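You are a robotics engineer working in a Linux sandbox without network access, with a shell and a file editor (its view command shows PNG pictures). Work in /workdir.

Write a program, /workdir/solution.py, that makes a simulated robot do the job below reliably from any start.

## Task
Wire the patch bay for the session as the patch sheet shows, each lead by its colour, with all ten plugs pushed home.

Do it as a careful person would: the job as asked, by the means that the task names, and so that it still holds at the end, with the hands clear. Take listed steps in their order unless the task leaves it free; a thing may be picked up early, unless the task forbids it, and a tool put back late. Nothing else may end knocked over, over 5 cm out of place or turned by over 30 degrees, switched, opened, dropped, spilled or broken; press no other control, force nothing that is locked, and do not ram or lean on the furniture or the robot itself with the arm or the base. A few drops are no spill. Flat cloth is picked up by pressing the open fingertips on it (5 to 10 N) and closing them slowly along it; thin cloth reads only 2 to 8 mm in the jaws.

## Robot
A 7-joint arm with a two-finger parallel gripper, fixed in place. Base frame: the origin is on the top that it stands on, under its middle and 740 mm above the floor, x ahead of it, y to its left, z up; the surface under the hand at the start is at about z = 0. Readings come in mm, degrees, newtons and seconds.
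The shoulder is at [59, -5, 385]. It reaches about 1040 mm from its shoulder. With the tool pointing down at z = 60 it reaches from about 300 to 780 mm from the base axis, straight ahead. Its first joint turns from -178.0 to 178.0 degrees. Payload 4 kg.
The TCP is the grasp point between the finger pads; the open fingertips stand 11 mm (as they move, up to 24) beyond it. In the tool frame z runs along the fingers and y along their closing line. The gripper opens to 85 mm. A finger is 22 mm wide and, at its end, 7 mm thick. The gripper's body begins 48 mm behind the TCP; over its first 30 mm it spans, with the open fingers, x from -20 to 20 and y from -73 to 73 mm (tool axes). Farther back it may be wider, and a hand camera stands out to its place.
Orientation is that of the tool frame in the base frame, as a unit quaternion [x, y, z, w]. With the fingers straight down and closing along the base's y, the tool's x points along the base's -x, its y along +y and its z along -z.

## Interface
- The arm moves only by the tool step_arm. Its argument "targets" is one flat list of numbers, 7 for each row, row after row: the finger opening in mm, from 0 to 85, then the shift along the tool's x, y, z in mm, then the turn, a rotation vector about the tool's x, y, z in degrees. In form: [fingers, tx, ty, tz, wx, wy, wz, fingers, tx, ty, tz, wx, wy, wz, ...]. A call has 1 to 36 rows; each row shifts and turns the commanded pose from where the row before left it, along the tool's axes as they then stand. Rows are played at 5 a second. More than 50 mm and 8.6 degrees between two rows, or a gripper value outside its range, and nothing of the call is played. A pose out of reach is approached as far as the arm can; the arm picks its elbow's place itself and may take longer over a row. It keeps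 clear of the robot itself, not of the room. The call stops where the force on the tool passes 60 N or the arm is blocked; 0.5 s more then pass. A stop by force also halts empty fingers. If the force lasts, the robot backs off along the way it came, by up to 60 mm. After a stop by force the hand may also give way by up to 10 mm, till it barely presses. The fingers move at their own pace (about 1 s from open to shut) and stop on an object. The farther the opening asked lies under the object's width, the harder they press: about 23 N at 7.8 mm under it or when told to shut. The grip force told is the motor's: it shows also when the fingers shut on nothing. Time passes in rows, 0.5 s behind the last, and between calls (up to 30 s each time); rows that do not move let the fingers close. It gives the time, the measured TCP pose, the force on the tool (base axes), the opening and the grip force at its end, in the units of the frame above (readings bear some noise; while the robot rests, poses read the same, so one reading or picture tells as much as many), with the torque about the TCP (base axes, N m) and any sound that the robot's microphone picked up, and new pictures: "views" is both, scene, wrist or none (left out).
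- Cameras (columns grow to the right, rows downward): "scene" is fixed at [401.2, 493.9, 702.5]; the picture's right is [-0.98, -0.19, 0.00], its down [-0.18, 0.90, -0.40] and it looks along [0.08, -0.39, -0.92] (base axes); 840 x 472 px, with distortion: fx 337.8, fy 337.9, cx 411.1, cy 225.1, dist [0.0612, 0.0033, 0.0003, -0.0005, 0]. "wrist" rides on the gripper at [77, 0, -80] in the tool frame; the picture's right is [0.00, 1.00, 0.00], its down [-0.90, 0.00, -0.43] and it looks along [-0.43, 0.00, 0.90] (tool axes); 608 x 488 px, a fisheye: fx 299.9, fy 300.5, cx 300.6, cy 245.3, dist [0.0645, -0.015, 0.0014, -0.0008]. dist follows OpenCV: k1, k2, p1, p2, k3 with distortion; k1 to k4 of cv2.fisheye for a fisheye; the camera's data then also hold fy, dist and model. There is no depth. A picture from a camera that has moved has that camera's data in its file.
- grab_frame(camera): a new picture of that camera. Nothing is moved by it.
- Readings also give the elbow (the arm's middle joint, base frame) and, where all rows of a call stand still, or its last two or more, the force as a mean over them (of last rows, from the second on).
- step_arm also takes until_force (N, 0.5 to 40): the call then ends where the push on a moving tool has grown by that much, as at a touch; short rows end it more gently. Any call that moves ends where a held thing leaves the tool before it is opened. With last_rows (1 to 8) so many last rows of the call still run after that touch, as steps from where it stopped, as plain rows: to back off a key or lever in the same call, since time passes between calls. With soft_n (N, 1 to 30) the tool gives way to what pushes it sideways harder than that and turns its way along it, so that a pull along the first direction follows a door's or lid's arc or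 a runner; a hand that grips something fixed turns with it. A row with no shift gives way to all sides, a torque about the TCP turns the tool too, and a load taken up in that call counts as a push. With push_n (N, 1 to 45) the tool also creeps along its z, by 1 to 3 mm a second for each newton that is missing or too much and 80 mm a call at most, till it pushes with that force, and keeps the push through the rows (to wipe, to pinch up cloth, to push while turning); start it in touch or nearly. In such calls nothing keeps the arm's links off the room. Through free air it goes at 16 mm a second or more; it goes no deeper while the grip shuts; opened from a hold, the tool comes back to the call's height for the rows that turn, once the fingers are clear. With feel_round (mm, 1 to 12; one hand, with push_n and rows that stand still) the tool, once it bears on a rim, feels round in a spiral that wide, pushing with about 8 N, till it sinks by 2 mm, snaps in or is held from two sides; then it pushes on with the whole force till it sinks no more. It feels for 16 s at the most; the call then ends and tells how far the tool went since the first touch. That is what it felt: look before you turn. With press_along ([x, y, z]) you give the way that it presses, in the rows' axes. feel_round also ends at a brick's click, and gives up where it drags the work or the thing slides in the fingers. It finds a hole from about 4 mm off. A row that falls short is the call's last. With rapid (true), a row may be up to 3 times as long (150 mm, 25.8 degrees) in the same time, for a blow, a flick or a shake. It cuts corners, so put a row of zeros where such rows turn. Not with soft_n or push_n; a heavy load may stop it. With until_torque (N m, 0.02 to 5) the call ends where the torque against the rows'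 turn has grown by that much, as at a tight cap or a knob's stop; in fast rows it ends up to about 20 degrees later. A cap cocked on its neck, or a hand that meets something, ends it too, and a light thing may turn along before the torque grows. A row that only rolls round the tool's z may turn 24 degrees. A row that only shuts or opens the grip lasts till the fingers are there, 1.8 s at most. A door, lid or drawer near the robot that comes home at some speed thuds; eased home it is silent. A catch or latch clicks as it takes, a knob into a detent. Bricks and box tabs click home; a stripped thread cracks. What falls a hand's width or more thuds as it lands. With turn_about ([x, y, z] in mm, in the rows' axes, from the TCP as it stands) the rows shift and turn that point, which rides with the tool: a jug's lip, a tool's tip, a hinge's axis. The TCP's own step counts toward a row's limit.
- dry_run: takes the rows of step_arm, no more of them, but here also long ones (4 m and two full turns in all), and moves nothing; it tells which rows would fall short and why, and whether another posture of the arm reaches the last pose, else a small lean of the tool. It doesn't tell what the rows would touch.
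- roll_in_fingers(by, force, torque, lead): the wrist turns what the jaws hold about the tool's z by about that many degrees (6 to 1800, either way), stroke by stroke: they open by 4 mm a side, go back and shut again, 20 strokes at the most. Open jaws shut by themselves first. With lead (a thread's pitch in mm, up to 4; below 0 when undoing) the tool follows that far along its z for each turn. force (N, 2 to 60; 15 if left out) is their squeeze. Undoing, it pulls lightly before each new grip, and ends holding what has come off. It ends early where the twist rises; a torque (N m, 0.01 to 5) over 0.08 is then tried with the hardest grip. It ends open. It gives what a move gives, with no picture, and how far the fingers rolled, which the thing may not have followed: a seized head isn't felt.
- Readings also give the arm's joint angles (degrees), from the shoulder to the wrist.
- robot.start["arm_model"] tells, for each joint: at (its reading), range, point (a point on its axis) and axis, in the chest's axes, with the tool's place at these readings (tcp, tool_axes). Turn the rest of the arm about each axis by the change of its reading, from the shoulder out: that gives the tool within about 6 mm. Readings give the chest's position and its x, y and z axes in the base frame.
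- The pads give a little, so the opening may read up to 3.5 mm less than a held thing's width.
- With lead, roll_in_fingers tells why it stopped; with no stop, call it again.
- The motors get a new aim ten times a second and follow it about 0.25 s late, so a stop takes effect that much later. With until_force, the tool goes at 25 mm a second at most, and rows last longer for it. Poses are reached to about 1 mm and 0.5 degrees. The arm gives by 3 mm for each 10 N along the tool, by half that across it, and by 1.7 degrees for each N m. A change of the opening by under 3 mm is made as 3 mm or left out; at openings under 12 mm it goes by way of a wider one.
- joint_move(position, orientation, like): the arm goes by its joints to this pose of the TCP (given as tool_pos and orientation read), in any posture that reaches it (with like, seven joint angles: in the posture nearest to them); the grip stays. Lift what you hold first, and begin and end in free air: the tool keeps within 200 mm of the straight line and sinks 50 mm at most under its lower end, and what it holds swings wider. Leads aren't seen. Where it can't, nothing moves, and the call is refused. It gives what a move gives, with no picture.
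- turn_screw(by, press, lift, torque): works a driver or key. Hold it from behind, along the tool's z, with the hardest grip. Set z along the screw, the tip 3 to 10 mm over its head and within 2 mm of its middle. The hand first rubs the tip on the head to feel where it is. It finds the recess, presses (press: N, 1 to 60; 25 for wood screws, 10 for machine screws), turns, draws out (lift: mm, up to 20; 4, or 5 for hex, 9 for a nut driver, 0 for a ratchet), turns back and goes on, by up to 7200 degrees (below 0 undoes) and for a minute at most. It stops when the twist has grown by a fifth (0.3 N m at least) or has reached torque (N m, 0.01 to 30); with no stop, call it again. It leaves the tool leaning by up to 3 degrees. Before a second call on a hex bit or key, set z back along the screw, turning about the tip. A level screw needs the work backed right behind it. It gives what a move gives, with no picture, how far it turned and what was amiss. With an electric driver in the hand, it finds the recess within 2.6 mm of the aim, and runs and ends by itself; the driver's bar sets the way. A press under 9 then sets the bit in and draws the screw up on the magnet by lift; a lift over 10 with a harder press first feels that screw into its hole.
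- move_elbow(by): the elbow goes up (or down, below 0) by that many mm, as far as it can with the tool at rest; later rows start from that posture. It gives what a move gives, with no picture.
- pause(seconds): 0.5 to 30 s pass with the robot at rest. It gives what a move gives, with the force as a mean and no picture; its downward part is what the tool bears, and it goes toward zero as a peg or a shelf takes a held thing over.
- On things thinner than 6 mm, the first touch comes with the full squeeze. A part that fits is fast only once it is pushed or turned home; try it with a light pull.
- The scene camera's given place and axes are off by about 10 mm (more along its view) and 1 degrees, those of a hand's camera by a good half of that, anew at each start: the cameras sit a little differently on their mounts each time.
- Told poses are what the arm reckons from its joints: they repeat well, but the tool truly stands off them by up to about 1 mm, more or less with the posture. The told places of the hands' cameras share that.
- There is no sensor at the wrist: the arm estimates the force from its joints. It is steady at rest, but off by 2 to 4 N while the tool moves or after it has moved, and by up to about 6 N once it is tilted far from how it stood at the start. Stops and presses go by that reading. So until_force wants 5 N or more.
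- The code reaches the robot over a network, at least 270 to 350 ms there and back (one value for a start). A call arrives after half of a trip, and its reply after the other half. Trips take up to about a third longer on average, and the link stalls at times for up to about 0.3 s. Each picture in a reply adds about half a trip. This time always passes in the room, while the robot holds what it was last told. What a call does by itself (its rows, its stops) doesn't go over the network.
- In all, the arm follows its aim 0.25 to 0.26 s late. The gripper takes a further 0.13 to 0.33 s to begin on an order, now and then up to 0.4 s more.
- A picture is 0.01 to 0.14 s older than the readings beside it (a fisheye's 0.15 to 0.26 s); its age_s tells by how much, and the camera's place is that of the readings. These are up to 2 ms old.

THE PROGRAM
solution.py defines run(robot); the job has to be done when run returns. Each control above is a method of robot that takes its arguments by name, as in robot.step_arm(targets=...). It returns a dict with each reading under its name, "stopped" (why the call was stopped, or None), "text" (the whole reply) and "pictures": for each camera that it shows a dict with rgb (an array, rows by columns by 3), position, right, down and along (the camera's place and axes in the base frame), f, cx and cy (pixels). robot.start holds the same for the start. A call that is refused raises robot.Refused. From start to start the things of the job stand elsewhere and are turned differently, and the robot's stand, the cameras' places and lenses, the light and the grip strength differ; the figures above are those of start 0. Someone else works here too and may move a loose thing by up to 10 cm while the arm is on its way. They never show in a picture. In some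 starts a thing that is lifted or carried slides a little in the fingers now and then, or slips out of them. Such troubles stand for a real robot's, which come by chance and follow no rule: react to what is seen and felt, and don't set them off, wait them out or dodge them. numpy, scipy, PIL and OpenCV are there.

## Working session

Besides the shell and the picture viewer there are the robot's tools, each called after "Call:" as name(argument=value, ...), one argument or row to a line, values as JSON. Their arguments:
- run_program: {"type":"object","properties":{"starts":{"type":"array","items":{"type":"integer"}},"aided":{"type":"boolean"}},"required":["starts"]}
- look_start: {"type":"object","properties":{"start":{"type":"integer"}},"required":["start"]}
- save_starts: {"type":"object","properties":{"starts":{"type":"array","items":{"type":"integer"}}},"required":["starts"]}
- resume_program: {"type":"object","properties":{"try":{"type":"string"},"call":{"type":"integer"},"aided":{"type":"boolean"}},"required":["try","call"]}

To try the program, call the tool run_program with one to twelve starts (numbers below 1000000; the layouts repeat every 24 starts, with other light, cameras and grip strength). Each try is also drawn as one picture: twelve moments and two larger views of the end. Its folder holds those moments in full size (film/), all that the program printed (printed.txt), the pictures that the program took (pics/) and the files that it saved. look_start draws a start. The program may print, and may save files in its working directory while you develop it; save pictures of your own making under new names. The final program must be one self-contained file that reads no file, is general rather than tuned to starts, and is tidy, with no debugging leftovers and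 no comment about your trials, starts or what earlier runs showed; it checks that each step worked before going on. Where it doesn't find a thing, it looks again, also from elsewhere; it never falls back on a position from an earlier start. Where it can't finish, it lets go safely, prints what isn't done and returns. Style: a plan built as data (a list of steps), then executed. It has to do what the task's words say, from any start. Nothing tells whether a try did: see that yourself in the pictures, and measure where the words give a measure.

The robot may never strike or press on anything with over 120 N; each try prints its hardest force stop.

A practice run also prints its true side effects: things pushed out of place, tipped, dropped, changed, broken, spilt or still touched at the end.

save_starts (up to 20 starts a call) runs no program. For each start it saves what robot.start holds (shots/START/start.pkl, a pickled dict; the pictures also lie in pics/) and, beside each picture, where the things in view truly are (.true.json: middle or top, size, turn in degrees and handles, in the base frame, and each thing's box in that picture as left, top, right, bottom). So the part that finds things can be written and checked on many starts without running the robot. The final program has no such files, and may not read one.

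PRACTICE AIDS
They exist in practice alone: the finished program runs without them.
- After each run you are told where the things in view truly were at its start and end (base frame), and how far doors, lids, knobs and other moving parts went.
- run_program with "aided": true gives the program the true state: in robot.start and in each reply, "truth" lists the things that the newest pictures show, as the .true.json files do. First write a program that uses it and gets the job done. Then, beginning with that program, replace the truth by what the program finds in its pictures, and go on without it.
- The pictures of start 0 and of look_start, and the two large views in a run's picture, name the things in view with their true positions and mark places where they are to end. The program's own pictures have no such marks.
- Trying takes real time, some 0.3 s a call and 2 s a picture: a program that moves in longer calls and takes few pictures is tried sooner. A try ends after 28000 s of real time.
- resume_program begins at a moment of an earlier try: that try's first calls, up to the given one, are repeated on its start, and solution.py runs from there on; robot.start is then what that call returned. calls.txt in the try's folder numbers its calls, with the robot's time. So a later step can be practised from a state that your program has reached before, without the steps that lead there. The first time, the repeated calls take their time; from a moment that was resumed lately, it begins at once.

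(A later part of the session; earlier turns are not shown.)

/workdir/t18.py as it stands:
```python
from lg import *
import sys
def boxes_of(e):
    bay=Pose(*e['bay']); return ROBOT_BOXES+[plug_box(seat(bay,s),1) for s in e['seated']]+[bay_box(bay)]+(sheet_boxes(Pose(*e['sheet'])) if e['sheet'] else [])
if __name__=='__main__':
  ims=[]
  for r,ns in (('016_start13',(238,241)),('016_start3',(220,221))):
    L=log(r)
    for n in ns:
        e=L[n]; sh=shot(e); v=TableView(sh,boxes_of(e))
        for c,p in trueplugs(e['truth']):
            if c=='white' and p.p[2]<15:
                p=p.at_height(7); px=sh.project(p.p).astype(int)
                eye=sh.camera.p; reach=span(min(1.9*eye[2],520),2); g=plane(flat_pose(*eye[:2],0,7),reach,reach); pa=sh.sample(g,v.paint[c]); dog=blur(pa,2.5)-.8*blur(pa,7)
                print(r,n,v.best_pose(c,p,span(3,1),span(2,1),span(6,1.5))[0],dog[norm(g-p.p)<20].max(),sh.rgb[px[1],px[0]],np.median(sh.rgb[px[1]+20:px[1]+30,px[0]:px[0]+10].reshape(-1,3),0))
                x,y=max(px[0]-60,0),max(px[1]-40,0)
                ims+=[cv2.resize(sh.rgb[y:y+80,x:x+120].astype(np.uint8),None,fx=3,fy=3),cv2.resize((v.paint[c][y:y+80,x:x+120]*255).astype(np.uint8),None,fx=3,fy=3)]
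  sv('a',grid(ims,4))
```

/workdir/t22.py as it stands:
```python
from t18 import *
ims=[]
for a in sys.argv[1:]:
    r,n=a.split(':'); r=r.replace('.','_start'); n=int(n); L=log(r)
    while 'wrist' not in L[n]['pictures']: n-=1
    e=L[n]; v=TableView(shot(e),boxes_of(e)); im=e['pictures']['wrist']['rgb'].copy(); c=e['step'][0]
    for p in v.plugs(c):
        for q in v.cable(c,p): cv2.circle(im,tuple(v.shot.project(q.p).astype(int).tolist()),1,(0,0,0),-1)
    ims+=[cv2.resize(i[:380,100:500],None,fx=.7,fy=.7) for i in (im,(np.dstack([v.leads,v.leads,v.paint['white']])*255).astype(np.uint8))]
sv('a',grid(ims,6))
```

```bash
cd /workdir && cat src/f_grasp.py src/h_run.py
```

```text
# ---------------------------------------------------------------- grasps

# Where a lead can be pinched. Only a firm grip on the barrel will do for plugging in.
Spot = namedtuple("Spot", "pose width firm cost")
Grasp = namedtuple("Grasp", "hand cost spot opening held")    # held: the plug in the hand's frame


def over_table(hand, width, gap=0.3):
    """The pose moved along the fingers till their tips are a gap over the table."""
    lowest = hand.p[2] - abs(hand.R[2]) @ (11, width / 2 + 7, 7)
    return hand.then((0, 0, (gap - lowest) / hand.R[2, 2]))


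def holding(plug, held, roll=0.0):
    """The pose of the hand that puts a held plug at a pose."""
    return plug.then(R=attitude(roll=roll)).then(*held.inverse())


def approachable(hand, boxes, opening):
    """Whether the hand can come down to a pose along its fingers."""
    return (in_reach(hand) and in_reach(hand.then(65 * Z)) and abs(winding(hand)) < 170
            and clearance([hand.then(up * Z) for up in (0, 15, 35, 65, HOVER)], boxes, opening) > 4)


def barrel_spot(plug):
    return Spot(holding(plug, WELL_HELD), 2 * BARREL_RADIUS, True, 0)


def spots_on(plug, cable):
    barrel = barrel_spot(plug)
    return [barrel, barrel._replace(firm=False, cost=50),
            Spot(plug.then(10 * X), barrel.width, False, 90),
            Spot(plug.then(37 * X), 2 * PIN_RADIUS, False, 110),
            *(Spot(pose, 2 * CABLE_RADIUS, False, 130 + 6 * k) for k, pose in enumerate(cable[2::2]))]


@functools.lru_cache(None)
def leans(width, height, firm):
    """The ways to pinch a rod along x at some height, the most upright first: cost, skew and hand."""
    least = 2.2 if firm else 3.0 if width > 2 * PIN_RADIUS else 0.8
    axis, found = np.outer([0] if firm else span(18, 1), X), []
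    for skew, pitch, roll in itertools.product((0, -15, 15), range(-5 if firm else -35, 46, 5), span(36, 3)):
        rod = Pose(height * Z, attitude(skew, 0, roll))
        hand = over_table(rod.then(R=attitude(0, pitch)), width)
        along, _, up = hand.into(rod.out(axis)).T
        if 7 + up[abs(along) < 9.5].max(initial=-7) >= least:
            if 7 + hand.into(rod.p)[2] < 4.5:    # a shallow grasp needs the fingertips right on the table
                hand = over_table(hand, width, -0.8)
            found.append((abs(skew) + max(pitch, -3 * pitch) + 1.5 * abs(roll), rod.R, hand))
    return sorted(found, key=lambda way: way[0])


def grasp_at(plug, spot, opening, boxes):
    """The most upright grasp at a spot that is in reach and clear of the boxes."""
    for cost, skew, hand in leans(spot.width, round(spot.pose.p[2], 1), spot.firm):
        hand = spot.pose.at_height(0).then(*hand)
        if approachable(hand, boxes, opening):
            held = spot.pose.then(R=skew).then(*plug.seen_from(spot.pose)).seen_from(hand)
            return Grasp(hand, cost + spot.cost, spot, opening, held)
    return None


def firm_grasp(plug, boxes):
    return grasp_at(plug, barrel_spot(plug), OPEN, boxes)


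def roll_for(bay, socket, held, seated):
    """The least roll about a held plug that is in reach and clear of seated plugs, and its gap."""
    boxes = [plug_box(seat(bay, s)) for s in seated if s != socket] + ROBOT_BOXES

    def gap(roll):
        if not in_reach(holding(seat(bay, socket, -5), held, roll)):
            return -50.0
        hands = [holding(seat(bay, socket), held, roll + twist) for twist in (-TWIST, TWIST)]
        return min(clearance(hands, boxes, 19), 1.0)

    roll = max(span(36, 3), key=lambda roll: gap(roll) - 0.01 * abs(roll))
    return roll, gap(roll)


def best_grasp(plug, cable, boxes, penalty):
    """The best grasp on a lying plug or its cable. penalty rates where the fingers land."""
    least, best = np.inf, None
    for spot in spots_on(plug, cable):
        for play, cost in ((6, 10), (12, 0)):
            opening = max(spot.width + play, 13)
            strip = np.linspace(spot.width / 2 + 2.5, opening / 2 + 8, 6)
            cost += penalty(spot.pose.p, plane(spot.pose.at_height(4), span(12, 2), np.r_[-strip, strip]))
            if cost + spot.cost < least:
                grasp = grasp_at(plug, spot, opening, boxes)
                if grasp is None:
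                    break
                if cost + grasp.cost < least:
                    least, best = cost + grasp.cost, grasp._replace(cost=cost + grasp.cost)
    return best


# ---------------------------------------------------------------- the plan

Step = namedtuple("Step", "action colour socket", defaults=(None, None))
PREPARATION = [Step("find_bay"), Step("calibrate"), Step("read_sheet"), Step("survey")]


def awkwardness(order, places, overlaps, tightness):
    """How much leads get in each other's way in an order of (colour, first socket, second)."""
    cost, seated = 0.0, []
    for k, (colour, *sockets) in enumerate(order):
        x, y = places[colour]
        low, high = sorted((y, SOCKETS[sockets[0]][1]))
        cost += 0.003 * (high - low) - 0.0005 * y * (len(order) - k)
        cost += 5 * (sockets[0][0] == "out" and x < 0 and high - low < 80)    # over its own plug
        for later, *_ in order[k + 1:]:
            cost += 6 * ((later, colour) in overlaps)                         # drawn from under it
            cost += 2 * (low < places[later][1] < high)                       # towed across it
        for other in seated:
            apart = abs(SOCKETS[other][1] - SOCKETS[sockets[0]][1])
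            cost += (0.3 + 3 * (apart > 70)) * (low < SOCKETS[other][1] < high)    # towed under it
            cost += 5 * (x < 0 and abs(SOCKETS[other][1] - y) < 80)           # buried by its lead
        for socket in sockets:
            cost += tightness(socket, frozenset(s for s in seated if s[0] == "out" != socket[0]
                                                and abs(s[1] - socket[1] - 0.5) < 2))
            seated.append(socket)
    return cost


def wiring_plan(job):
    """Connect lead after lead in the handiest order; then go over all plugs once more."""
    @functools.lru_cache(None)
    def tightness(socket, above):
        roll, gap = roll_for(job.bay, socket, WELL_HELD, above)
        return (roll != 0) + 2 * (gap < 0) + 100 * (gap < -6)

    places = {colour: np.mean([job.bay.into(plug.p)[:2] for plug in job.lying.get(colour) or [job.bay]], 0)
              for colour in COLOURS}
    orders = (order for colours in itertools.permutations(COLOURS) for order in itertools.product(
        *([(c, *pair) for pair in itertools.permutations(job.wiring[c])] for c in colours)))
    order = min(orders, key=lambda order: awkwardness(order, places, job.overlaps, tightness))
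    steps = [Step("connect", colour, socket) for colour, *sockets in order for socket in sockets]
    return steps + sorted(steps, key=lambda step: step.socket) + [Step("withdraw")]


def execute(job, plan, tries=4):
    """Do each step, and again where it fails. Gives the steps that stay undone, with the reason."""
    undone = {}
    for step in plan:
        for _ in range(tries):
            try:
                getattr(job, step.action)(*filter(None, step[1:]))
                undone.pop(step, None)
                break
            except Trouble as trouble:
                dbg("TROUBLE", trouble)
                undone[step] = trouble
                job.recover(step.colour, trouble)
        if step in undone and step in PREPARATION:
            break
    return undone


def run(robot):
    job = Job(robot)
    undone = execute(job, PREPARATION) or execute(job, wiring_plan(job))
    for step, trouble in undone.items():
        print("Not done:", *filter(None, step), "-", trouble)
    print(f"{len(job.home)} of {2 * len(COLOURS)} plugs are home.")
```

```bash
cd /workdir && sed -n 1,420p src/g_job.py
```

```text
# ---------------------------------------------------------------- the job

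class Job:
    """The steps of the job, and what is known so far."""

    def __init__(self, robot):
        self.arm = Arm(robot)
        self.bay = self.sheet = self.wiring = None
        self.seated = {}        # socket: colour of the plug in it
        self.home = set()       # sockets whose plug went home
        self.lying = {}         # colour: poses of its loose plugs, as seen last
        self.overlaps = set()   # pairs of colours of which the first lies on the second
        self.misses = []        # places where a grasp came to nothing
        self.regripped = set()  # sockets whose plug had to be gripped anew
        self.held = None        # pose of a held plug in the hand
        self.taken_at = None    # pose of the hand where it took that plug

    # ---- getting about

    def free_sockets(self):
        return [s for s in SOCKETS if s not in self.seated]

    def obstacles(self, but=None):
        boxes = list(ROBOT_BOXES)
        if self.bay is not None:
            boxes += [plug_box(seat(self.bay, s), 1) for s in self.seated if s != but]
            boxes += [bay_box(self.bay)]
            boxes += ([Box(self.bay, (200, -350, 0), (500, 350, 270))] if self.sheet is None
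                      else sheet_boxes(self.sheet))
        return boxes

    def loops(self):
        """Boxes before the bay's face in which the leads of seated plugs hang, by colour."""
        ys = {lead: [SOCKETS[s][1] for s, c in self.seated.items() if c == lead] for lead in self.seated.values()}
        return {lead: Box(self.bay, (-240, min(y) - 7, -50), (0, max(y) + 7, 100)) for lead, y in ys.items()}

    def bay_view(self, x, y, z, yaw=0, pitch=0):
        return self.bay.then((x, y, z), attitude(yaw, pitch))

    def travel(self, goal, look=True):
        """Take the hand up, across and down to a pose, as low as is clear."""
        arm, boxes = self.arm, self.obstacles()
        goal = leant_into_reach(goal)
        wanted = min(12.0, clearance([arm.aim], boxes) - 1, max(clearance([goal], boxes) - 1, 2))
        for height in (TRAVEL_HEIGHT, 160, 220, 300, 350):
            stops = [pose.at_height(height) for pose in (arm.aim, goal) if pose.p[2] < height] + [goal]
            if clearance(arm.route(stops, 12.0), boxes) >= wanted:
                return arm.move(arm.route(stops), SHUT if self.held else OPEN, look)
        dbg("no way to", goal.p.round())
        return False

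    def rise(self):
        """Draw the hand back along its fingers, out of the leads."""
        arm = self.arm
        up = np.clip(TRAVEL_HEIGHT - arm.aim.p[2], 0, HOVER)
        return arm.move(arm.route([arm.aim.then(t * up * Z) for t in (0.1, 0.25, 1)], 25))

    def feel(self, stops):
        """Go slowly through the stops. False if something holds the hand back twice at one place."""
        arm, held_at = self.arm, None
        for _ in range(6):
            if arm.move(arm.route(stops, 20), guard=TOUCH):
                return True
            if arm.lost:
                arm.move(touching=True)
            if arm.width < 2 or held_at is not None and norm(arm.hand.p - held_at) < 15:
                break
            held_at = arm.hand.p
            detours = [norm(a.p - held_at) + norm(b.p - held_at) - norm(a.p - b.p) for a, b in zip(stops, stops[1:])]
            passed = [k + 1 for k, detour in enumerate(detours) if detour < 5]
            stops = stops[max(passed, default=0):]
        return False

    def descend(self, hand, opening):
        """Come down to a pose along the fingers, feeling the way: how far short it ends."""
        arm = self.arm
        up = np.clip(hand.into(arm.aim.p)[2], SKIM, HOVER)
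        way = [hand.then(z * Z) for z in np.linspace(up, 0, int(up / 5) + 1)]
        arm.move(arm.route(way[:1], 20) + way[1:], opening, guard=TOUCH)
        return hand.into(arm.hand.p)[2]

    def release(self, opening):
        self.arm.move(opening=opening, touching=True)
        self.held = None
        self.rise()

    # ---- the bay and the sheet

    def find_bay(self):
        """Find the bay roughly, and make sure of it from above."""
        arm = self.arm
        for lookout in [arm.aim] + [flat_pose(450, y, yaw, 380) for y in (-250, 200) for yaw in (-60, 30)]:
            if lookout is not arm.aim and not self.travel(lookout):
                continue
            guesses = bay_guesses(arm.shot())[:1] + bay_guesses(arm.scene_shot())[:1]
            for _, self.bay in sorted(guesses, key=lambda guess: -guess[0]):
                seen = self.travel(self.bay_view(20, -20, 320)) and bay_guesses(arm.shot())
                dbg("bay", [round(g[0], 2) for g in guesses], seen and round(seen[0][0], 2))
                if seen and seen[0][0] > 0.55:
                    self.bay = seen[0][1]
                    return
        raise Trouble("the patch bay was not found")

    def calibrate(self):
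        """Fit the bay's pose and the camera's mount to the sockets, seen from several sides."""
        arm, free, sightings = self.arm, self.free_sockets(), []
        bay, mount = self.bay, arm.mount
        for view in ((-80, 0, 170, 0, 25), (-100, 70, 130, -50, 15), (-60, -14, 112, 0, 0),
                     (-100, -100, 130, 50, 15), (-120, -30, 150, 0, 30), (-110, 30, 140, -30, 20),
                     (-110, -70, 140, 30, 20), (-70, 40, 120, 0, 10)):
            if not self.travel(bay.then(view[:3], attitude(*view[3:]))):
                continue
            shot = arm.shot()
            shot.remount(mount)
            rings = find_rings(shot, bay)
            named = near_rings(rings, bay, free, 20) if sightings else name_rings(rings, bay, free)
            if len(named) >= (3 if sightings else 8):
                sightings.append(sighting(shot, named))
                bay, mount, misfit = fit_bay(sightings, bay, mount)
                dbg("cal", len(named), round(misfit, 2), mount.round(1))
                if len(sightings) >= 4 and misfit < 1:
                    self.bay, arm.mount = bay, mount
                    return
        self.find_bay()
        raise Trouble("the bay's sockets were not made out")

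    def check_bay(self, shot):
        """Set the bay's pose right by a picture from before it: how far it had gone, or None."""
        bay = bay_by_strip(shot, self.bay)
        if bay is None:
            dbg("no strip", tag="nostrip")
            return None
        rings = near_rings(find_rings(shot, bay), bay, self.free_sockets(), 24)
        if len(rings) > 1:
            bay = bay.then(np.median([bay.into(rings[s]) - SOCKETS[s] for s in rings], 0) * Y)
        dbg("  bay", self.bay.into(bay.p)[:2].round(1), round(wrap(bay.yaw - self.bay.yaw), 1), len(rings), tag="high")
        gone, self.bay = norm(bay.p - self.bay.p), bay
        return gone

    def find_bay_again(self):
        for _ in range(4):
            gone = self.check_bay(self.arm.shot()) if self.travel(self.bay_view(-85, 0, 170, 0, 10)) else None
            if gone is None:
                self.find_bay()
            elif gone < 5:
                return

    def read_sheet(self):
        for view in ((170, 0, 340, 0, 35), (170, 130, 340, 10, 35), (170, -130, 340, -10, 35),
                     (260, 0, 380, 0, 35), (80, 0, 380, 0, 45)):
            reading = self.travel(self.bay_view(*view)) and read_sheet(self.arm.shot(), self.bay)
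            dbg("sheet", bool(reading), tag="sheet")
            if reading:
                self.sheet, self.wiring = reading
                return
        raise Trouble("the patch sheet could not be read")

    # ---- finding a loose plug

    def table_view(self):
        return TableView(self.arm.shot(), self.obstacles())

    def survey(self):
        """Note where the leads lie, on both sides of the bay."""
        for place in ((20, 260, 260), (20, -320, 260), (-70, 300, 240), (100, -300, 280), (-60, 0, 290)):
            if len(self.lying) < len(COLOURS) and self.travel(self.bay_view(*place)):
                view = self.table_view()
                seen = {colour: view.plugs(colour)[:2] for colour in COLOURS}
                self.overlaps |= view.overlaps(seen)
                self.lying.update({colour: plugs for colour, plugs in seen.items()
                                   if len(plugs) > len(self.lying.get(colour, []))})
                dbg("survey", {c: [where(p) for p in v] for c, v in seen.items() if v}, self.overlaps, tag="survey")

    def sightings_of(self, colour):
        """This colour's loose plugs, with the view of them: as remembered, then from lookouts."""
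        known = self.lying.get(colour, [])
        yield known, None
        places = [self.bay.into(plug.p) for plug in known[:1]]
        places += [SOCKETS[s] - 110 * X for s, c in self.seated.items() if c == colour]
        views = [(x + 40, y + aside, 220) for aside in (0, -110, 110) for x, y, _ in places]
        views += [(x, y, 290, yaw) for x, yaw in ((-60, 0), (90, 0), (-130, 50), (-130, -50))
                  for y in (-340, 0, 300)]
        for lookout in views:
            if self.travel(self.bay_view(*lookout)):
                view = self.table_view()
                yield view.plugs(colour), view

    def choose(self, colour, plugs, view):
        """The best grasp, if there is one, and its plug: rather the inner, lest the lead twist."""
        def penalty(plug, place, landing):
            misses = sum(norm((place - miss)[:2]) < 9 for miss in self.misses)
            covered = view.covered(landing) if view else 0 * landing[..., 0]
            for other in plugs:
                if other is not plug:
                    covered[Box(other, (BOOT_END, -4, -9), (PIN_END, 4, 9)).distance(landing) < 0] = 1
            return 45 * misses + 600 * covered.mean()

        choices = [(best_grasp(plug, view.cable(colour, plug) if view else [], self.obstacles(),
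                               functools.partial(penalty, plug)), plug) for plug in plugs[:2]]
        dbg("  choose", [(where(p), m and (round(m.cost), kind(m))) for m, p in choices], tag=view and "look")
        return min(choices, key=lambda choice: (choice[0].cost if choice[0] else 1000)
                   + 1.3 * abs(self.bay.into(choice[1].p)[1]))

    def aim_at_plug(self, colour):
        """Look at a loose plug of this colour from close, and get over it: the grasp and the plug."""
        def vantage():
            if grasp and grasp.spot.width > 2 * CABLE_RADIUS:
                return grasp.hand.then(HOVER * Z)
            return leant_into_reach(plug.then(-35 * X).at_height(165))

        def is_at(pose):
            return norm(pose.p - self.arm.aim.p) < 25 and norm(turn_of(pose.R.T @ self.arm.aim.R)) < 25

        for plugs, view in self.sightings_of(colour):
            for looks in range(4):
                if not plugs:
                    break
                grasp, plug = self.choose(colour, plugs, view)
                if looks and (is_at(vantage()) or looks > 2 or looks > 1 and not (grasp and grasp.spot.firm)):
                    self.lying[colour] = plugs[:2]
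                    if grasp and (is_at(grasp.hand.then(HOVER * Z))
                                  or self.travel(grasp.hand.then(HOVER * Z), look=False)):
                        return grasp, plug
                    break
                if not self.travel(vantage()):
                    break
                expected, view = plugs if view else (), self.table_view()
                plugs = view.plugs(colour, expected)
        raise Trouble(f"no loose {colour} plug was found within reach")

    # ---- picking it up

    def take(self, colour):
        """Get a firm grip on a loose plug; one that lies badly is first brought elsewhere."""
        for round_ in range(6):
            grasp, plug = self.aim_at_plug(colour)
            short = self.grip(grasp)
            self.lying[colour] = [other for other in self.lying[colour] if other is not plug]
            if grasp.spot.firm and short < 2 + round_:
                self.misses.pop()
                return
            self.set_down(colour)
        raise Trouble(f"no {colour} plug could be gripped firmly")

    def grip(self, grasp):
        """Go down and close the fingers: how far short of the table they had landed."""
        arm, spot = self.arm, grasp.spot
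        self.misses.append(spot.pose.p)
        landing = max(grasp.hand, over_table(grasp.hand, grasp.opening, 0), key=lambda hand: hand.p[2])
        short = self.descend(landing, grasp.opening)
        if short > 7:
            dbg("  short", kind(grasp), round(short, 1))
            raise Trouble("the fingers landed on something beside the plug")
        if short < 1.5 and norm(landing.p - grasp.hand.p) > 0.4:
            arm.move(opening=max(spot.width + 3, 13), touching=True)
            arm.move([grasp.hand], touching=True)
        arm.grip()
        self.held, self.taken_at = Pose(arm.hand.into(grasp.hand.out(grasp.held.p)), grasp.held.R), arm.hand
        self.held.p[1] = grasp.held.p[1]
        dbg("  grip", kind(grasp), "short", round(short, 1), "w", arm.width, self.held.p.round(1), arm.force.round(), tag="grip")
        if not -2.5 < arm.width - spot.width < (1.2 if spot.firm else 3):
            self.release(grasp.opening)
            raise Trouble("the fingers did not close on the plug alone")
        return short

    # ---- carrying it, and laying it down

    def carry(self, goal):
        """Lift what is held, and take it round the bay's corner to a pose."""
        arm = self.arm
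        start = arm.aim.then(np.clip(TRAVEL_HEIGHT - arm.aim.p[2], 0, HOVER) * Z)
        x, y, z = self.bay.into(start.p)
        stops = [start, start.at_height(max(z, TRAVEL_HEIGHT))]
        if x > -110 and abs(y - self.bay.into(goal.p)[1]) > 30:
            stops.append(Pose(self.bay.out((-130, y, TRAVEL_HEIGHT)), start.R))
        self.tow(stops + [goal])

    def tow(self, stops):
        moved = self.feel(stops)
        if self.arm.width < 2:
            raise Trouble("the plug slipped out of the fingers")
        if not moved:
            raise Snag("the lead is caught")

    def parking(self, colour):
        """Where to lay the held plug down so that it, or its twin, can be gripped well.

        Gives the pose of that plug, and the hand's.
        """
        now, boxes = self.arm.hand.then(*self.held), self.obstacles()
        tethers = [seat(self.bay, s).p for s, c in self.seated.items() if c == colour]
        twins = [plug for plug in self.lying[colour][:1] if norm(plug.p - now.p) < 70 and not tethers]
        leads = [Box(plug, (-240, -7, -50), (PIN_END, 7, 50)) for c, plugs in self.lying.items()
                 for plug in plugs if c != colour or not (twins or tethers)]
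        leads += 2 * [loop for c, loop in self.loops().items() if c != colour]

        def bother(plug):
            points = plug.out(np.outer((-30 if tethers else -80, -30, 0, 40), X))
            low, high = sorted(self.bay.into([now.p, plug.p])[:, 1])
            overhang = -280 - self.bay.into(plug.out(-(100 if tethers else 230) * X))[0]
            swing = abs(wrap(plug.yaw - now.yaw))
            return (sum(90 * ramp(lead.distance(points).min(), 45, 10) for lead in leads)
                    + sum(70 * (low < SOCKETS[s][1] < high) for s, c in self.seated.items() if c != colour)
                    + sum(200 * ramp((twin.into(points)[:, 1] * np.sign(twin.into(now.p)[1])).min(), 32, 18)
                          for twin in twins)
                    + sum(max(norm(plug.p - tether) - 190, 0) + 4 * max(swing - 15, 0) for tether in tethers)
                    + 100 * ramp(norm(plug.p - now.p), 30, 10)
                    + 0.5 * max(overhang, 0) + 0.3 * norm(plug.p - now.p) + 0.6 * swing)

        places = [self.bay.then(*flat_pose(x, y, yaw, BARREL_RADIUS))
                  for x in (-50, -70, -95, -120, -150) for y in span(405, 15) for yaw in span(75, 15)]
        least, best = np.inf, None
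        for plug in itertools.takewhile(lambda plug: bother(plug) < least, sorted(places, key=bother)):
            hand = leant_into_reach(holding(plug, self.held), 4)
            hand = max(hand.then(Z), over_table(hand, OPEN, 1.0), key=lambda pose: pose.p[2])
            tilt = 60 * abs(hand.then(*self.held).R[2, 0])
            if tilt > 20 or not approachable(hand, boxes, OPEN):
                continue
            along, aside, _ = now.into(plug.p)
            trails = abs(aside) < 25 and abs(wrap(plug.yaw - now.yaw)) < 20
            for laid in [plug] + [twin.then(along * X) for twin in twins if trails]:
                grasp = firm_grasp(laid, boxes)
                cost = bother(plug) + tilt + 0.15 * grasp.cost ** 2 if grasp else np.inf
                if cost < least:
                    least, best = cost, (laid, hand)
        if best is None:
            raise Trouble("there is no room to lay the plug down")
        return best

    def low_way(self, hand):
        """Stops that take what is held just over the table to a pose; None if that way is not free."""
        start, end = self.arm.aim.then(SKIM * Z), hand.then(SKIM * Z)
        ahead, boxes = self.bay.R[:, 0], self.obstacles()
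        corner = Pose(start.p + ahead * ahead.dot(end.p - start.p), start.R)
        for stops in ([start, end], [start, corner, end]):
            way = self.arm.route(stops, 10)
            points = np.array([pose.out([0 * X, self.held.p, self.held.out(PIN_END * X)]) for pose in way])
            gaps = [box.distance(points).min(1) for box in self.loops().values()]
            to_bay = bay_box(self.bay).distance(points).min(1)
            if (clearance(way, boxes, 14) > 3 and to_bay.min() > min(5, to_bay[0] - 2)
                    and all(gap.min() > 8 or gap[0] < 25 and start.p[2] < 50 for gap in gaps)):
                return stops
        return None

    def set_down(self, colour):
        plug, hand = self.parking(colour)
        stops = self.low_way(hand)
        dbg("  park", where(plug), where(hand), stops and len(stops))
        if stops:
            self.tow(stops)
        else:
            self.carry(hand.then(HOVER * Z))
        self.descend(hand, SHUT)
        self.release(self.arm.width + 10)
        self.lying[colour] = [plug]

    def put_back(self):
        """Take what is held back to where it lay, or else straight down."""
        arm, back = self.arm, self.taken_at.then(Z)
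        up = np.clip(arm.aim.p[2] - back.p[2], SKIM, HOVER)
        if norm(back.then(up * Z).p - arm.aim.p) < 60:
            self.feel([back.then(up * Z)])
        else:
            with contextlib.suppress(Trouble):
                self.carry(back.then(HOVER * Z))
        if norm(back.into(arm.aim.p)[:2]) > 15:
            back = leant_into_reach(arm.aim.at_height(15))
        if arm.width > 2:
            self.descend(back, SHUT)

    def recover(self, colour, trouble):
        """After a mishap: lay down what the hand still holds, get clear, and see where the bay is."""
        arm = self.arm
        if self.held and arm.width > 2 and not (isinstance(trouble, Snag) or colour in self.seated.values()):
            with contextlib.suppress(Trouble):
                self.set_down(colour)
        if self.held:
            if arm.width > 2:
                self.put_back()
            plug = arm.hand.then(*self.held)
            self.lying[colour] = [flat_pose(*plug.p[:2], plug.yaw, BARREL_RADIUS)]
            self.release(arm.width + 13)
        self.rise()
        if colour:
            with contextlib.suppress(Trouble):
                self.find_bay_again()

    # ---- plugging it in

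    def check_grip(self, shot, colour, socket):
        """Allow for how the plug has moved in the fingers; it is gripped anew if that is too much."""
        slip = measure_slip(shot, colour, self.held)
        dbg("  slip", slip if slip is None else slip.round(1))
        if slip is None and socket in self.regripped:
            return
        if slip is not None:
            self.held = slipped(self.held, *slip)
            room = clearance([holding(seat(self.bay, socket), self.held)], [bay_box(self.bay)])
            if abs(slip[0]) < 9 and abs(slip[1]) < 14 and room > -2:
                return
        self.regripped.add(socket)
        raise Trouble("the plug sits badly in the fingers")

    def insert(self, colour, socket):
        arm = self.arm
        for _ in range(3):
            self.carry(self.bay_view(-75, SOCKETS[socket][1], 150))
            gone = self.check_bay(arm.shot())
            if gone is None:
                raise Trouble("the bay is not where it was")
            if gone < 10:
                break
        plugging = Plugging(self, colour, socket, self.held)
        way = [plugging.hand_at(-30).at_height(TRAVEL_HEIGHT), plugging.hand_at(-25)]
        if not arm.move(arm.route(way, 15), look=True) or arm.width < 2:
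            raise Trouble("the plug was lost or caught before its socket")
        shot = arm.shot()
        hole = find_hole(shot, self.bay, socket)
        dbg("  hole", hole if hole is None else hole[1:].round(1), "roll", plugging.roll, tag="standoff")
        if hole is not None:
```

```bash
cd /workdir && sed -n 420,560p src/g_job.py; cat src/x_log.py
```

```text
        if hole is not None:
            self.bay = self.bay.then(hole * Y)
        self.check_grip(shot, colour, socket)
        plugging.enter()
        plugging.push()

    def press_home(self, colour, socket, gap):
        """Grip a plug that stands out of its socket anew, and push it on."""
        arm = self.arm
        plugging = Plugging(self, colour, socket, WELL_HELD)
        hand = holding(seat(self.bay, socket, PIN_LENGTH - gap), WELL_HELD, plugging.roll)
        if not self.travel(hand.then(HOVER * Z), look=False) or self.descend(hand, 21) > 3:
            raise Trouble("the fingers did not get round the plug")
        plugging.rest = arm.force
        arm.grip()
        if abs(arm.width - 2 * BARREL_RADIUS) > 2:
            self.release(21)
            raise Trouble("the fingers did not close on the plug")
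        self.held, self.taken_at = WELL_HELD, hand.then(-70 * X).at_height(10)
        plugging.push()

    def inspect(self, colour, socket):
        """How far the plug in a socket stands out from its seat, seen from above."""
        for aside in (0, -35, 35):
            if not self.travel(self.bay_view(-20, SOCKETS[socket][1] + aside, 190)):
                raise Trouble("the hand did not get over the socket")
            shot = self.arm.shot()
            self.bay = bay_by_strip(shot, self.bay) or self.bay
            gap = TableView(shot, self.obstacles(but=socket)).standing_out(colour, seat(self.bay, socket))
            dbg("  gap", gap, tag="inspect")
            if gap is not None:
                if list(self.seated.values()).count(colour) == 1:
                    loose = TableView(shot, self.obstacles()).plugs(colour)[:1]
                    self.lying[colour] = loose or self.lying.get(colour, [])
                return gap
        del self.seated[socket]
        self.home.discard(socket)
        raise Trouble("the plug is not in its socket")

    def connect(self, colour, socket):
        """See to it that a plug of this colour is home in the socket."""
        dbg("=====", colour, socket)
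        if socket not in self.seated:
            self.take(colour)
            self.insert(colour, socket)
        for last in (False, False, True):
            gap = self.inspect(colour, socket)
            if gap < 4 and socket in self.home:
                return
            if not last:
                self.press_home(colour, socket, gap)
        raise Trouble("the plug did not go home")

    def withdraw(self):
        if not self.travel(self.bay_view(-20, 0, 250), look=False):
            raise Trouble("the hand did not get clear")


class Plugging:
    """The way of a held plug into its socket. Depths are those of the plug's tip."""

    def __init__(self, job, colour, socket, held):
        self.job, self.arm, self.colour, self.socket = job, job.arm, colour, socket
        self.roll, _ = roll_for(job.bay, socket, held, job.seated)
        self.offset = np.zeros(3)
        self.rest = job.arm.force

    def hand_at(self, depth, push=0.0, twist=0.0):
        plug = seat(self.job.bay, self.socket, depth)
        return holding(plug.then(self.offset + push * GIVE, turn(push * GIVE_TURN)),
                       self.job.held, self.roll + twist)

    def rocked(self, hand, angles):
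        """The hand's pose, turned about the socket's mouth."""
        mouth = self.job.bay.then(SOCKETS[self.socket])
        return mouth.then(R=turn(angles)).then(*hand.seen_from(mouth))

    def tip(self):
        tip = self.arm.hand.out(self.job.held.out(PIN_END * X))
        return self.job.bay.into(tip) - SOCKETS[self.socket]

    def force(self):
        return (self.arm.force - self.rest) @ self.job.bay.R

    def back_out(self, why):
        self.arm.move(self.arm.line(self.hand_at(-30), 6))
        self.job.seated.pop(self.socket, None)
        raise Trouble(why)

    def enter(self):
        """Set the tip into the hole, trying round about if it meets the rim."""
        arm = self.arm
        self.rest = arm.force
        for side, up in ((0, 0), (0, -2.5), (0, 2.5), (2.5, 0), (-2.5, 0), (0, -5), (0, 5)):
            back = arm.line(self.hand_at(-7), 8)
            self.offset = np.array([0, side, up], float)
            ahead = [self.hand_at(depth, np.clip(depth / 2, 0, 3)) for depth in range(-6, 11, 2)]
            if not arm.move(back + ahead, touching=True):
                break
            dbg("    enter", self.tip().round(1), self.force().round(1))
            if self.tip()[0] > 5.7:
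                self.offset = self.tip() * (0, 1, 1)
                return
        self.back_out("the plug did not find its socket")

    def stroke(self, start, end, rock):
        """Push on from one aimed depth to another, twisting, and rocking by so many degrees."""
        poses = []
        count = 16 if rock else 8 if end - start > 10 else 4
        for k, depth in enumerate(np.linspace(start, end, count + 1)[1:], 1):
            push = np.interp(depth, (10, 18, 30, 44), (3, 6, 11, 16))
            hand = self.hand_at(depth, push, TWIST * np.sin(k * np.pi / 2))
            poses.append(self.rocked(hand, rock * np.sin(k * np.pi / 4) * (Y if k <= 8 else Z / 2)))
        return self.arm.move(poses, touching=True)

    def push(self):
        """Work the plug in till it snaps home or won't go on, and let it go there."""
        arm, job = self.arm, self.job
        arm.sounds, stalls = "", 0
        aimed = depth = self.tip()[0]
        for _ in range(10):
            moved = self.stroke(aimed, depth + PUSH_AHEAD, 2.5 * stalls)
            aimed, gained, depth = depth + PUSH_AHEAD, self.tip()[0] - depth, self.tip()[0]
            force = self.force()
            dbg("    push", self.tip().round(1), force.round(1), stalls, arm.sounds.split())
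            stalls += gained < 2
            if not moved or "snap" in arm.sounds or stalls > 2 or depth > PIN_LENGTH + 9:
                break
            self.offset += 0.15 * (force - np.clip(force, -2, 2)) * (0, 1, 1)
        at_stop = self.socket in job.seated and stalls > 2 and depth > PIN_LENGTH
        if "snap" in arm.sounds or at_stop:
            job.home.add(self.socket)
        elif depth < 20 and arm.width > 2:
            self.back_out("the plug jammed in its socket")
        job.seated[self.socket] = self.colour
        arm.move(arm.line(self.hand_at(depth), 4), touching=True)
        job.release(21)




import pickle, time, traceback
TAP=[]
def where(p):
    b=TAP[0].job.bay; return (*[int(round(v)) for v in b.into(p.p)[:2]],round(wrap(p.yaw-b.yaw)))
def kind(m):
    t=turn_of(attitude(m.hand.yaw).T@m.hand.R)[:2].round().astype(int).tolist()
    return 's%d/%d%s'%(m.spot.cost,m.opening,t)
def dbg(*a,tag=None):
    if not TAP: return
    t=TAP[0]
    print('#%d %.0fs'%(t.n,t.log[-1].get('clock',0) or 0),*[str(x).replace('array','').replace('np.float64','') for x in a],file=t.f,flush=True)
    if tag: t.log[-1]['tag']=tag; t.log[-1]['held']=None if t.job.held is None else tuple(t.job.held)
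    if a[0]=='=====': t.step=a[1:]
class Tap:
    def __init__(s, robot):
        s.r=robot; s.start=robot.start; s.Refused=robot.Refused; s.log=[dict(robot.start)]; s.n=0; s.step=None; TAP[:]=[s]; s.f=open('dbg.txt','w')
        np.set_printoptions(suppress=True,linewidth=200)
    def __getattr__(s, name):
        def f(**k):
            o=getattr(s.r,name)(**k); s.n+=1; j=s.job
            s.log.append(dict({q:s.log[-1].get(q) for q in ('tool_pos','orientation','width','clock')},**o,call=name,args=k,step=s.step,tag='',aim=tuple(j.arm.aim),mount=j.arm.mount.copy(),bay=None if j.bay is None else tuple(j.bay),sheet=None if j.sheet is None else tuple(j.sheet),seated=dict(j.seated)))
            if o.get('stopped'): dbg('   STOP',o['stopped'][:70],o.get('tool_pos'),o.get('wrist_force'))
            if o.get('heard') not in (None,'snap'): dbg('   HEARD',o['heard'])
            return o
        return f
_run,_init=run,Job.__init__
def _tapped(s,r): _init(s,r); r.job=s
Job.__init__=_tapped
def run(robot):
    r=Tap(robot); t0=time.process_time()
    try:
        _run(r); r.job.arm.shot(); dbg('end',round(time.process_time()-t0),tag='end')
    except Exception:
        dbg('CRASH',traceback.format_exc()); print('CRASH')
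    finally:
        pickle.dump(r.log,open('log.pkl','wb'))
```

```bash
cd /workdir && cat d.sh; ./d.sh 017_start1 40:300 | cut -c1-200 | head -120
```

```text
#!/bin/bash
python3 sm.py $1 $2 | grep -v 'push\|enter\|hole\| slip\| bay\| gap' | sed 's/STOP stopped in row \([0-9]*\): the force on the tool changed[^[]*\[[^]]*\]/S\1/; s/choose //' | cut -c1-130
40 [((109,272,10),(14,s0/26[6,-5])),((117,231,11),(115,s110/18[3,0]))]
44 grip s0/26[6,-5] short 0.0 w 13.6 [ 4.6 0. -2.2] [-0. 1. 3.]
57 ===== red (in,1)
57 [((-34,203,45),(200,s110/18[-31,-30]))]
60 [((-34,203,45),(166,s166/17[0,0]))]
61 [((-34,202,45),(160,s160/17[0,0]))]
66 grip s160/17[0,0] short -0.1 w 4.4 [108.4 10.5 0.4] [-1. 1. 2.]
66 park (-70,225,45) (-152,153,36) 2
70 [((-70,225,45),(4,s0/26[3,0]))]
71 [((-30,204,43),(162,s130/17[0,-25]))]
72 [((-29,203,43),(172,s172/17[0,0]))]
77 grip s172/17[0,0] short 0.0 w 4.1 [131. 18.3 0.5] [-2. -0. 3.]
77 park (-50,225,45) (-150,138,33) 2
81 [((-50,225,45),(5,s0/26[0,-5]))]
82 [((-32,207,43),(159,s130/17[0,-25]))]
83 [((-32,206,43),(178,s178/17[0,0]))]
88 grip s178/17[0,0] short 0.1 w 4.1 [142.8 21.4 0.4] [-1. 0. 2.]
88 park (-70,225,45) (-178,129,33) 2
92 [((-70,225,45),(4,s0/26[3,0]))]
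93 [((-29,202,42),(166,s130/17[0,-25]))]
94 [((-29,201,41),(166,s166/17[0,0]))]
99 grip s166/17[0,0] short 0.4 w 4.1 [120.4 6.7 0.7] [-1. 0. -0.]
99 park (-50,225,45) (-139,144,39) 2
103 [((-50,225,45),(5,s0/26[0,-5]))]
104 [((-30,205,43),(164,s130/17[0,-25]))]
105 [((-30,204,43),(184,s184/17[0,0]))]
110 grip s184/17[0,0] short 0.1 w 4.1 [154.2 28. -0.1] [-1. -1. 2.]
110 park (-70,225,45) (-190,124,30) 2
114 [((-70,225,45),(4,s0/26[3,0]))]
115 [((-35,200,35),(114,s50/26[4,-45]))]
118 [((-34,200,35),(114,s50/26[4,-45]))]
121 [((-34,201,35),(166,s166/17[0,0]))]
122 [((-34,201,35),(114,s50/26[4,-45]))]
125 [((-34,202,36),(115,s50/26[4,-45]))]
129 [((-34,202,36),(115,s50/26[4,-45]))]
133 [((-34,201,35),(114,s50/26[4,-45]))]
134 [((-32,203,36),(134,s50/20[4,-45]))]
135 S21 [1.4,3.8,2.0]
135 short s50/20[4,-45] 17.3
135 TROUBLE the fingers landed on something beside the plug
137 ===== red (in,1)
137 [((-30,203,36),None)]
138 [((-24,208,31),(169,s130/13[0,-25]))]
140 S22 [-0.6,2.1,4.0]
141 grip s130/13[0,-25] short 4.2 w 0.7 [ 46.4 -1.9 -30.1] [-1. 2. 4.]
143 TROUBLE the fingers did not close on the plug alone
145 ===== red (in,1)
145 [((-24,207,31),None)]
146 [((-35,206,37),(155,s130/17[0,-20]))]
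148 S23 [-1.6,0.5,3.2]
148 short s130/17[0,-20] 7.5
148 TROUBLE the fingers landed on something beside the plug
150 ===== red (in,1)
150 [((-34,206,37),(160,s50/26[4,-45]))]
151 [((-17,216,35),(172,s172/17[0,0]))]
153 [((-20,214,33),(172,s172/17[0,0]))]
154 [((-20,213,34),(172,s172/17[0,0]))]
159 grip s172/17[0,0] short 0.0 w 4.4 [132.7 -2.9 0.1] [-3. -1. 5.]
159 park (-50,225,45) (-141,128,48) 2
163 [((-50,225,45),(5,s0/26[0,-5]))]
164 [((-30,214,39),(201,s110/18[-29,-35]))]
165 [((-28,215,39),(226,s110/18[-38,-36]))]
169 grip s110/18[-38,-36] short 0.6 w 0.0 [-28.7 0. 11.5] [0. 2. 5.]
171 TROUBLE the fingers did not close on the plug alone
177 ===== green (out,1)
177 [((181,332,-4),(27,s0/26[18,0]))]
178 [((183,331,-5),(80,s0/26[18,0])),((186,372,-5),(151,s110/18[27,0]))]
182 grip s0/26[18,0] short 0.4 w 13.9 [ 5.4 -0. -4.8] [-2. -1. 1.]
193 ===== green (in,2)
193 [((-125,249,62),(15,s0/26[0,-15]))]
194 [((-125,249,63),(30,s0/20[0,-15]))]
198 grip s0/20[0,-15] short -0.3 w 13.9 [ 4. 0. -3.7] [-1. 0. 4.]
210 ===== blue (in,5)
210 [((15,-348,-6),(20,s0/26[0,-20])),((20,-306,-8),(15,s0/26[0,-15]))]
211 [((17,-348,-6),(20,s0/26[0,-20])),((22,-306,-6),(15,s0/26[0,-15]))]
215 grip s0/26[0,-15] short 1.2 w 13.9 [ 4.4 0. -4. ] [-2. -0. 2.]
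226 ===== blue (out,4)
226 [((-103,-301,-50),(0,s0/26[0,0]))]
227 [((-103,-301,-50),(0,s0/26[0,0]))]
229 grip s0/26[0,0] short 0.4 w 13.6 [ 6. 0. -0.7] [-1. -1. 1.]
240 ===== white (in,4)
240 [((-17,-447,-5),(25,s0/26[0,-25])),((-13,-405,-5),(20,s0/26[0,-20]))]
241 [((-15,-448,-5),(25,s0/26[0,-25])),((-11,-405,-5),(20,s0/26[0,-20]))]
245 grip s0/26[0,-20] short -0.2 w 13.9 [ 4.7 0. -5.3] [-1. 1. 5.]
257 ===== white (out,5)
257 [((-152,-267,-69),(0,s0/26[0,0]))]
258 [((-152,-267,-70),(0,s0/26[0,0]))]
260 grip s0/26[0,0] short 0.6 w 13.6 [ 4.9 0. -1. ] [-2. -0. 1.]
270 ===== yellow (in,0)
271 ===== red (in,1)
271 [((-32,214,39),(246,s110/18[-29,-35]))]
274 [((-28,207,39),(206,s148/17[0,0]))]
275 [((-27,207,38),(217,s160/17[0,0]))]
278 grip s160/17[0,0] short 3.2 w 0.0 [106. -2.9 -5.2] [-1. -2. 7.]
280 TROUBLE the fingers did not close on the plug alone
282 ===== red (in,1)
282 [((-24,208,37),None)]
283 [((-20,208,39),(203,s130/13[0,-40]))]
285 S22 [-0.8,1.7,4.4]
285 short s130/13[0,-40] 7.4
285 TROUBLE the fingers landed on something beside the plug
287 ===== red (in,1)
287 [((-20,208,39),None)]
288 [((-15,211,27),(160,s130/17[0,-30]))]
293 grip s130/17[0,-30] short 0.6 w 4.1 [ 44.1 -1.9 -30.7] [-2. 2. 4.]
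293 park (-95,195,30) (-141,167,33) 2
297 [((-95,195,30),(0,s0/26[0,0]))]
298 [((-140,258,101),(20,s0/26[-3,-15]))]
299 [((-140,258,100),(15,s0/26[0,-15]))]
```

```bash
cd /workdir && python3 t22.py 017.1:61 017.1:72 017.1:105 017.1:288 2>&1 | tail -5; cat src/d_plug.py
```

```text
# ---------------------------------------------------------------- finding plugs

def paints(shot, seen):
    """For each colour, for any of them, and for black and grey, how much each pixel looks like it."""
    rgb = np.log(blur(shot.rgb, 0.7) + 10)
    usual = np.median(shot.rgb[seen > 0], 0)
    table = cv2.medianBlur(np.where(seen[..., None] > 0, shot.rgb, usual).astype(np.uint8), 81)
    tint = rgb - np.log(table + np.float32(10))
    cast = np.log(usual[::2] + 10) - np.log(usual[1] + 10)
    hue = rgb[..., ::2] - rgb[..., 1:2] - 0.6 * np.clip(cast, -0.25, 0.25)
    maps = {colour: ramp(hue @ pure / np.dot(pure, pure), 0.3, 0.65)
            * ramp((tint[..., ::2] - tint[..., 1:2]) @ pure / np.dot(pure, pure), 0.15, 0.35)
            * ramp(unit(hue) @ unit(np.array(pure)), 0.75, 0.88) for colour, pure in HUES.items()}
    plain = ramp(norm(hue), 0.5, 0.3)
    pallor = (tint @ np.float32([0, 0.3, 0.7])) * plain * seen
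    palest = cv2.dilate(blur(pallor, 1.5), np.ones((31, 31), np.uint8))
    faintest = np.clip(0.5 * np.log(265 / (table[..., 2] + 10.0)), 0.09, 0.22)    # less in a glare
    maps["white"] = ramp(pallor / np.clip(palest, faintest, 0.3), 0.25, 0.8)
    bluer = ramp(blur(rgb[..., 2] - rgb[..., 0], 1) - (cast[1] - cast[0]), 0.04, 0.12)
    maps["any"] = np.max([maps[colour] for colour in HUES] + [maps["white"] * bluer], 0)
    maps["black"] = plain * ramp(tint.max(-1), -0.2, -0.6)
    maps["grey"] = plain * ramp(abs(tint[..., 0]), 0.08, 0.35)
    return {name: image * seen for name, image in maps.items()}


def plug_template():
    """Points on a plug, with weights for its colour, black and grey there."""
    parts = [((-17.5, 17.5), (0.8, 5.5), 2, (0.55, 0, 0)),    # barrel
             ((-17, 17), (9, 12), 0, (-0.35, 0, 0)),          # beside it
             ((-29, -22), (0.5, 2), 3, (-0.2, 0.22, 0)),      # boot
             ((-27, -21), (5, 8), 0, (-0.1, -0.08, 0)),
             ((-43, -33), (0.3, 1.3), 0, (0.18, -0.1, 0)),    # cable
             ((-43, -33), (5, 8), 0, (-0.12, 0, 0)),
             ((21.5, 27), (3, 6), 4, (-0.2, 0, 0)),           # before the barrel
             ((27, 47), (0.5, 2), 0, (-0.1, 0, 0.12)),        # pin
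             ((27, 47), (6, 8), 0, (0, 0, -0.08))]
    points, weights = [], []
    for xs, ys, z, weight in parts:
        ys = np.linspace(*ys, 3)
        patch = plane(BASE.at_height(z), np.linspace(*xs, int(np.ptp(xs) / 2.5) + 2), np.r_[-ys, ys])
        points += list(patch.reshape(-1, 3))
        weights += [np.array(weight) / patch[..., 0].size] * patch[..., 0].size
    return np.array(points), np.array(weights, np.float32)


class TableView:
    """What a picture of the hand's camera shows lying on the table."""
    POINTS, WEIGHTS = plug_template()

    def __init__(self, shot, boxes):
        self.shot = shot
        self.seen = shot.clear_view(boxes)
        self.paint = paints(shot, self.seen)
        self.leads = ramp(self.paint["any"], 0.4, 0.8)
        self.layers = {colour: blur(np.dstack([self.paint[n] for n in (colour, "black", "grey")]), 0.8)
                       for colour in COLOURS}

    def best_pose(self, colour, near, shifts, sways, yaws):
        """The likeliest pose of a plug near a given one, after its score."""
        poses = [near.then(R=attitude(yaw)) for yaw in yaws]
        moves = plane(BASE, shifts, sways).reshape(-1, 1, 3)
        points = np.array([pose.out(self.POINTS + moves) for pose in poses])
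        score = (self.shot.sample(points, self.layers[colour]) * self.WEIGHTS).sum((2, 3))
        i, k = np.unravel_index(score.argmax(), score.shape)
        return float(score[i, k]), poses[i].then(moves[k, 0])

    def plugs(self, colour, expected=()):
        """The poses of the plugs of a colour, the clearest first. Expected ones may be half hidden."""
        eye = self.shot.camera.p
        reach = span(min(1.9 * eye[2], 520), 2)
        grid = plane(flat_pose(*eye[:2], 0, BARREL_RADIUS), reach, reach)
        paint = self.shot.sample(grid, self.paint[colour])
        rough = [self.best_pose(colour, Pose(grid[r, c], np.eye(3)), span(15, 3), [0], range(0, 360, 5))
                 for r, c in peaks(blur(paint, 2.5) - 0.8 * blur(paint, 7), 0.27, 5)[:30]]
        found = []
        for bonus, pose in [(0, p) for score, p in rough if score > 0.36] + [(0.2, p) for p in expected]:
            _, pose = self.best_pose(colour, pose, span(3, 1), span(2, 1), span(6, 1.5))
            score, pose = self.best_pose(colour, pose, span(1, 0.5), span(1, 0.5), span(1.5, 0.75))
            if score + bonus > 0.6:
                found.append((score, pose))
        plugs = []
        for _, pose in sorted(found, key=lambda f: -f[0]):
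            body = pose.out(np.outer((BOOT_END + 6, -10, 0, 10), X))
            if all(plug_box(p).distance(body).min() > 0 for p in plugs):
                plugs.append(pose)
        return plugs

    def standing_out(self, colour, home):
        """How far a plug in a socket is from home; None if none of this colour shows there."""
        score, pose = self.best_pose(colour, home, np.arange(-24, 4, 0.5), span(3, 1), span(3, 1.5))
        return -float(home.into(pose.p)[0]) if score > 0.3 else None

    def cable(self, colour, plug, step=6.0):
        """Poses along a plug's cable, from its boot on, each facing the plug."""
        at, poses = plug.then(BOOT_END * X).at_height(CABLE_RADIUS), []
        ridge, bends = blur(self.paint[colour], 1.5), span(36, 3)
        for _ in range(38):
            ways = [at.then(R=attitude(bend)) for bend in bends]
            ahead = np.array([way.out(np.outer(range(3, 19, 2), -X)) for way in ways])
            score = self.shot.sample(ahead, ridge).mean(1) - 0.002 * abs(bends)
            if score.max() < 0.25:
                break
            at = ways[score.argmax()].then(-step * X)
            poses.append(at)
        return poses

    def covered(self, points):
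        """How much a lead seems to lie on each of some points."""
        return self.shot.sample(points, self.leads)

    def overlaps(self, lying):
        """Pairs of colours of which the first lies on the second and so cuts it in pieces."""
        masks, pieces = {}, {}
        for colour in COLOURS:
            mask = (self.paint[colour] > 0.3).astype(np.uint8)
            for plug in lying.get(colour, []):
                ends = self.shot.project(plug.out(np.outer((BOOT_END - 4, PIN_END), X)))
                cv2.line(mask, *map(tuple, ends.astype(int).tolist()), 1, 4)
            _, labels, stats, _ = cv2.connectedComponentsWithStats(mask)
            pieces[colour] = labels * (stats[:, cv2.CC_STAT_AREA] > 40)[labels]
            masks[colour] = cv2.dilate(np.uint8(pieces[colour] > 0), np.ones((7, 7), np.uint8)) > 0
        touched = {(a, b): np.count_nonzero(np.unique(pieces[b][masks[a]]))
                   for a, b in itertools.permutations(COLOURS, 2)}
        return {(a, b) for a, b in touched if touched[a, b] > touched[b, a]}


def slipped(held, slide, pivot):
    """A plug's pose in the hand after it slid along itself and tipped up about the pads."""
    middle = held.into(np.zeros(3)) * X
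    return held.then(middle, attitude(0, pivot)).then(slide * X - middle)


def measure_slip(shot, colour, held):
    """How a held plug has slid and pivoted, from three of its rims; None if they don't show."""
    angles = np.radians(np.linspace(-55, 55, 12))
    rims = np.array([np.c_[np.full(12, x), r * np.sin(angles), r * np.cos(angles)] for x, r in
                     ((BOOT_END, CABLE_RADIUS), (-BARREL_END, 4.5), (BARREL_END, BARREL_RADIUS))])
    rgb = np.log(blur(shot.rgb, 0.7) + 10)
    if colour in HUES:
        pure = np.array(HUES[colour])
        paint = ramp((rgb[..., ::2] - rgb[..., 1:2]) @ pure / (pure @ pure), 0.2, 1.0)
    else:
        paint = np.log(blur(shot.rgb.min(-1), 0.7) + 60) * 1.5
    slope = np.gradient(blur(paint, 1), axis=0)

    def best(slides, pivots):
        slips = list(itertools.product(slides, pivots))
        points = shot.hand.out([slipped(held, *slip).out(rims) for slip in slips])
        score = np.sqrt(np.maximum(shot.sample(points, slope).mean(2) * (-1, 1, -1), 0))
        k = score.sum(1).argmax()
        return np.array(slips[k]), score[k]

    slip, _ = best(span(16, 0.5), span(20, 1))
    slip, score = best(slip[0] + span(0.6, 0.1), slip[1] + span(1.2, 0.2))
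    return slip if all(score > (0.05, 0.22, 0.22)) else None
```

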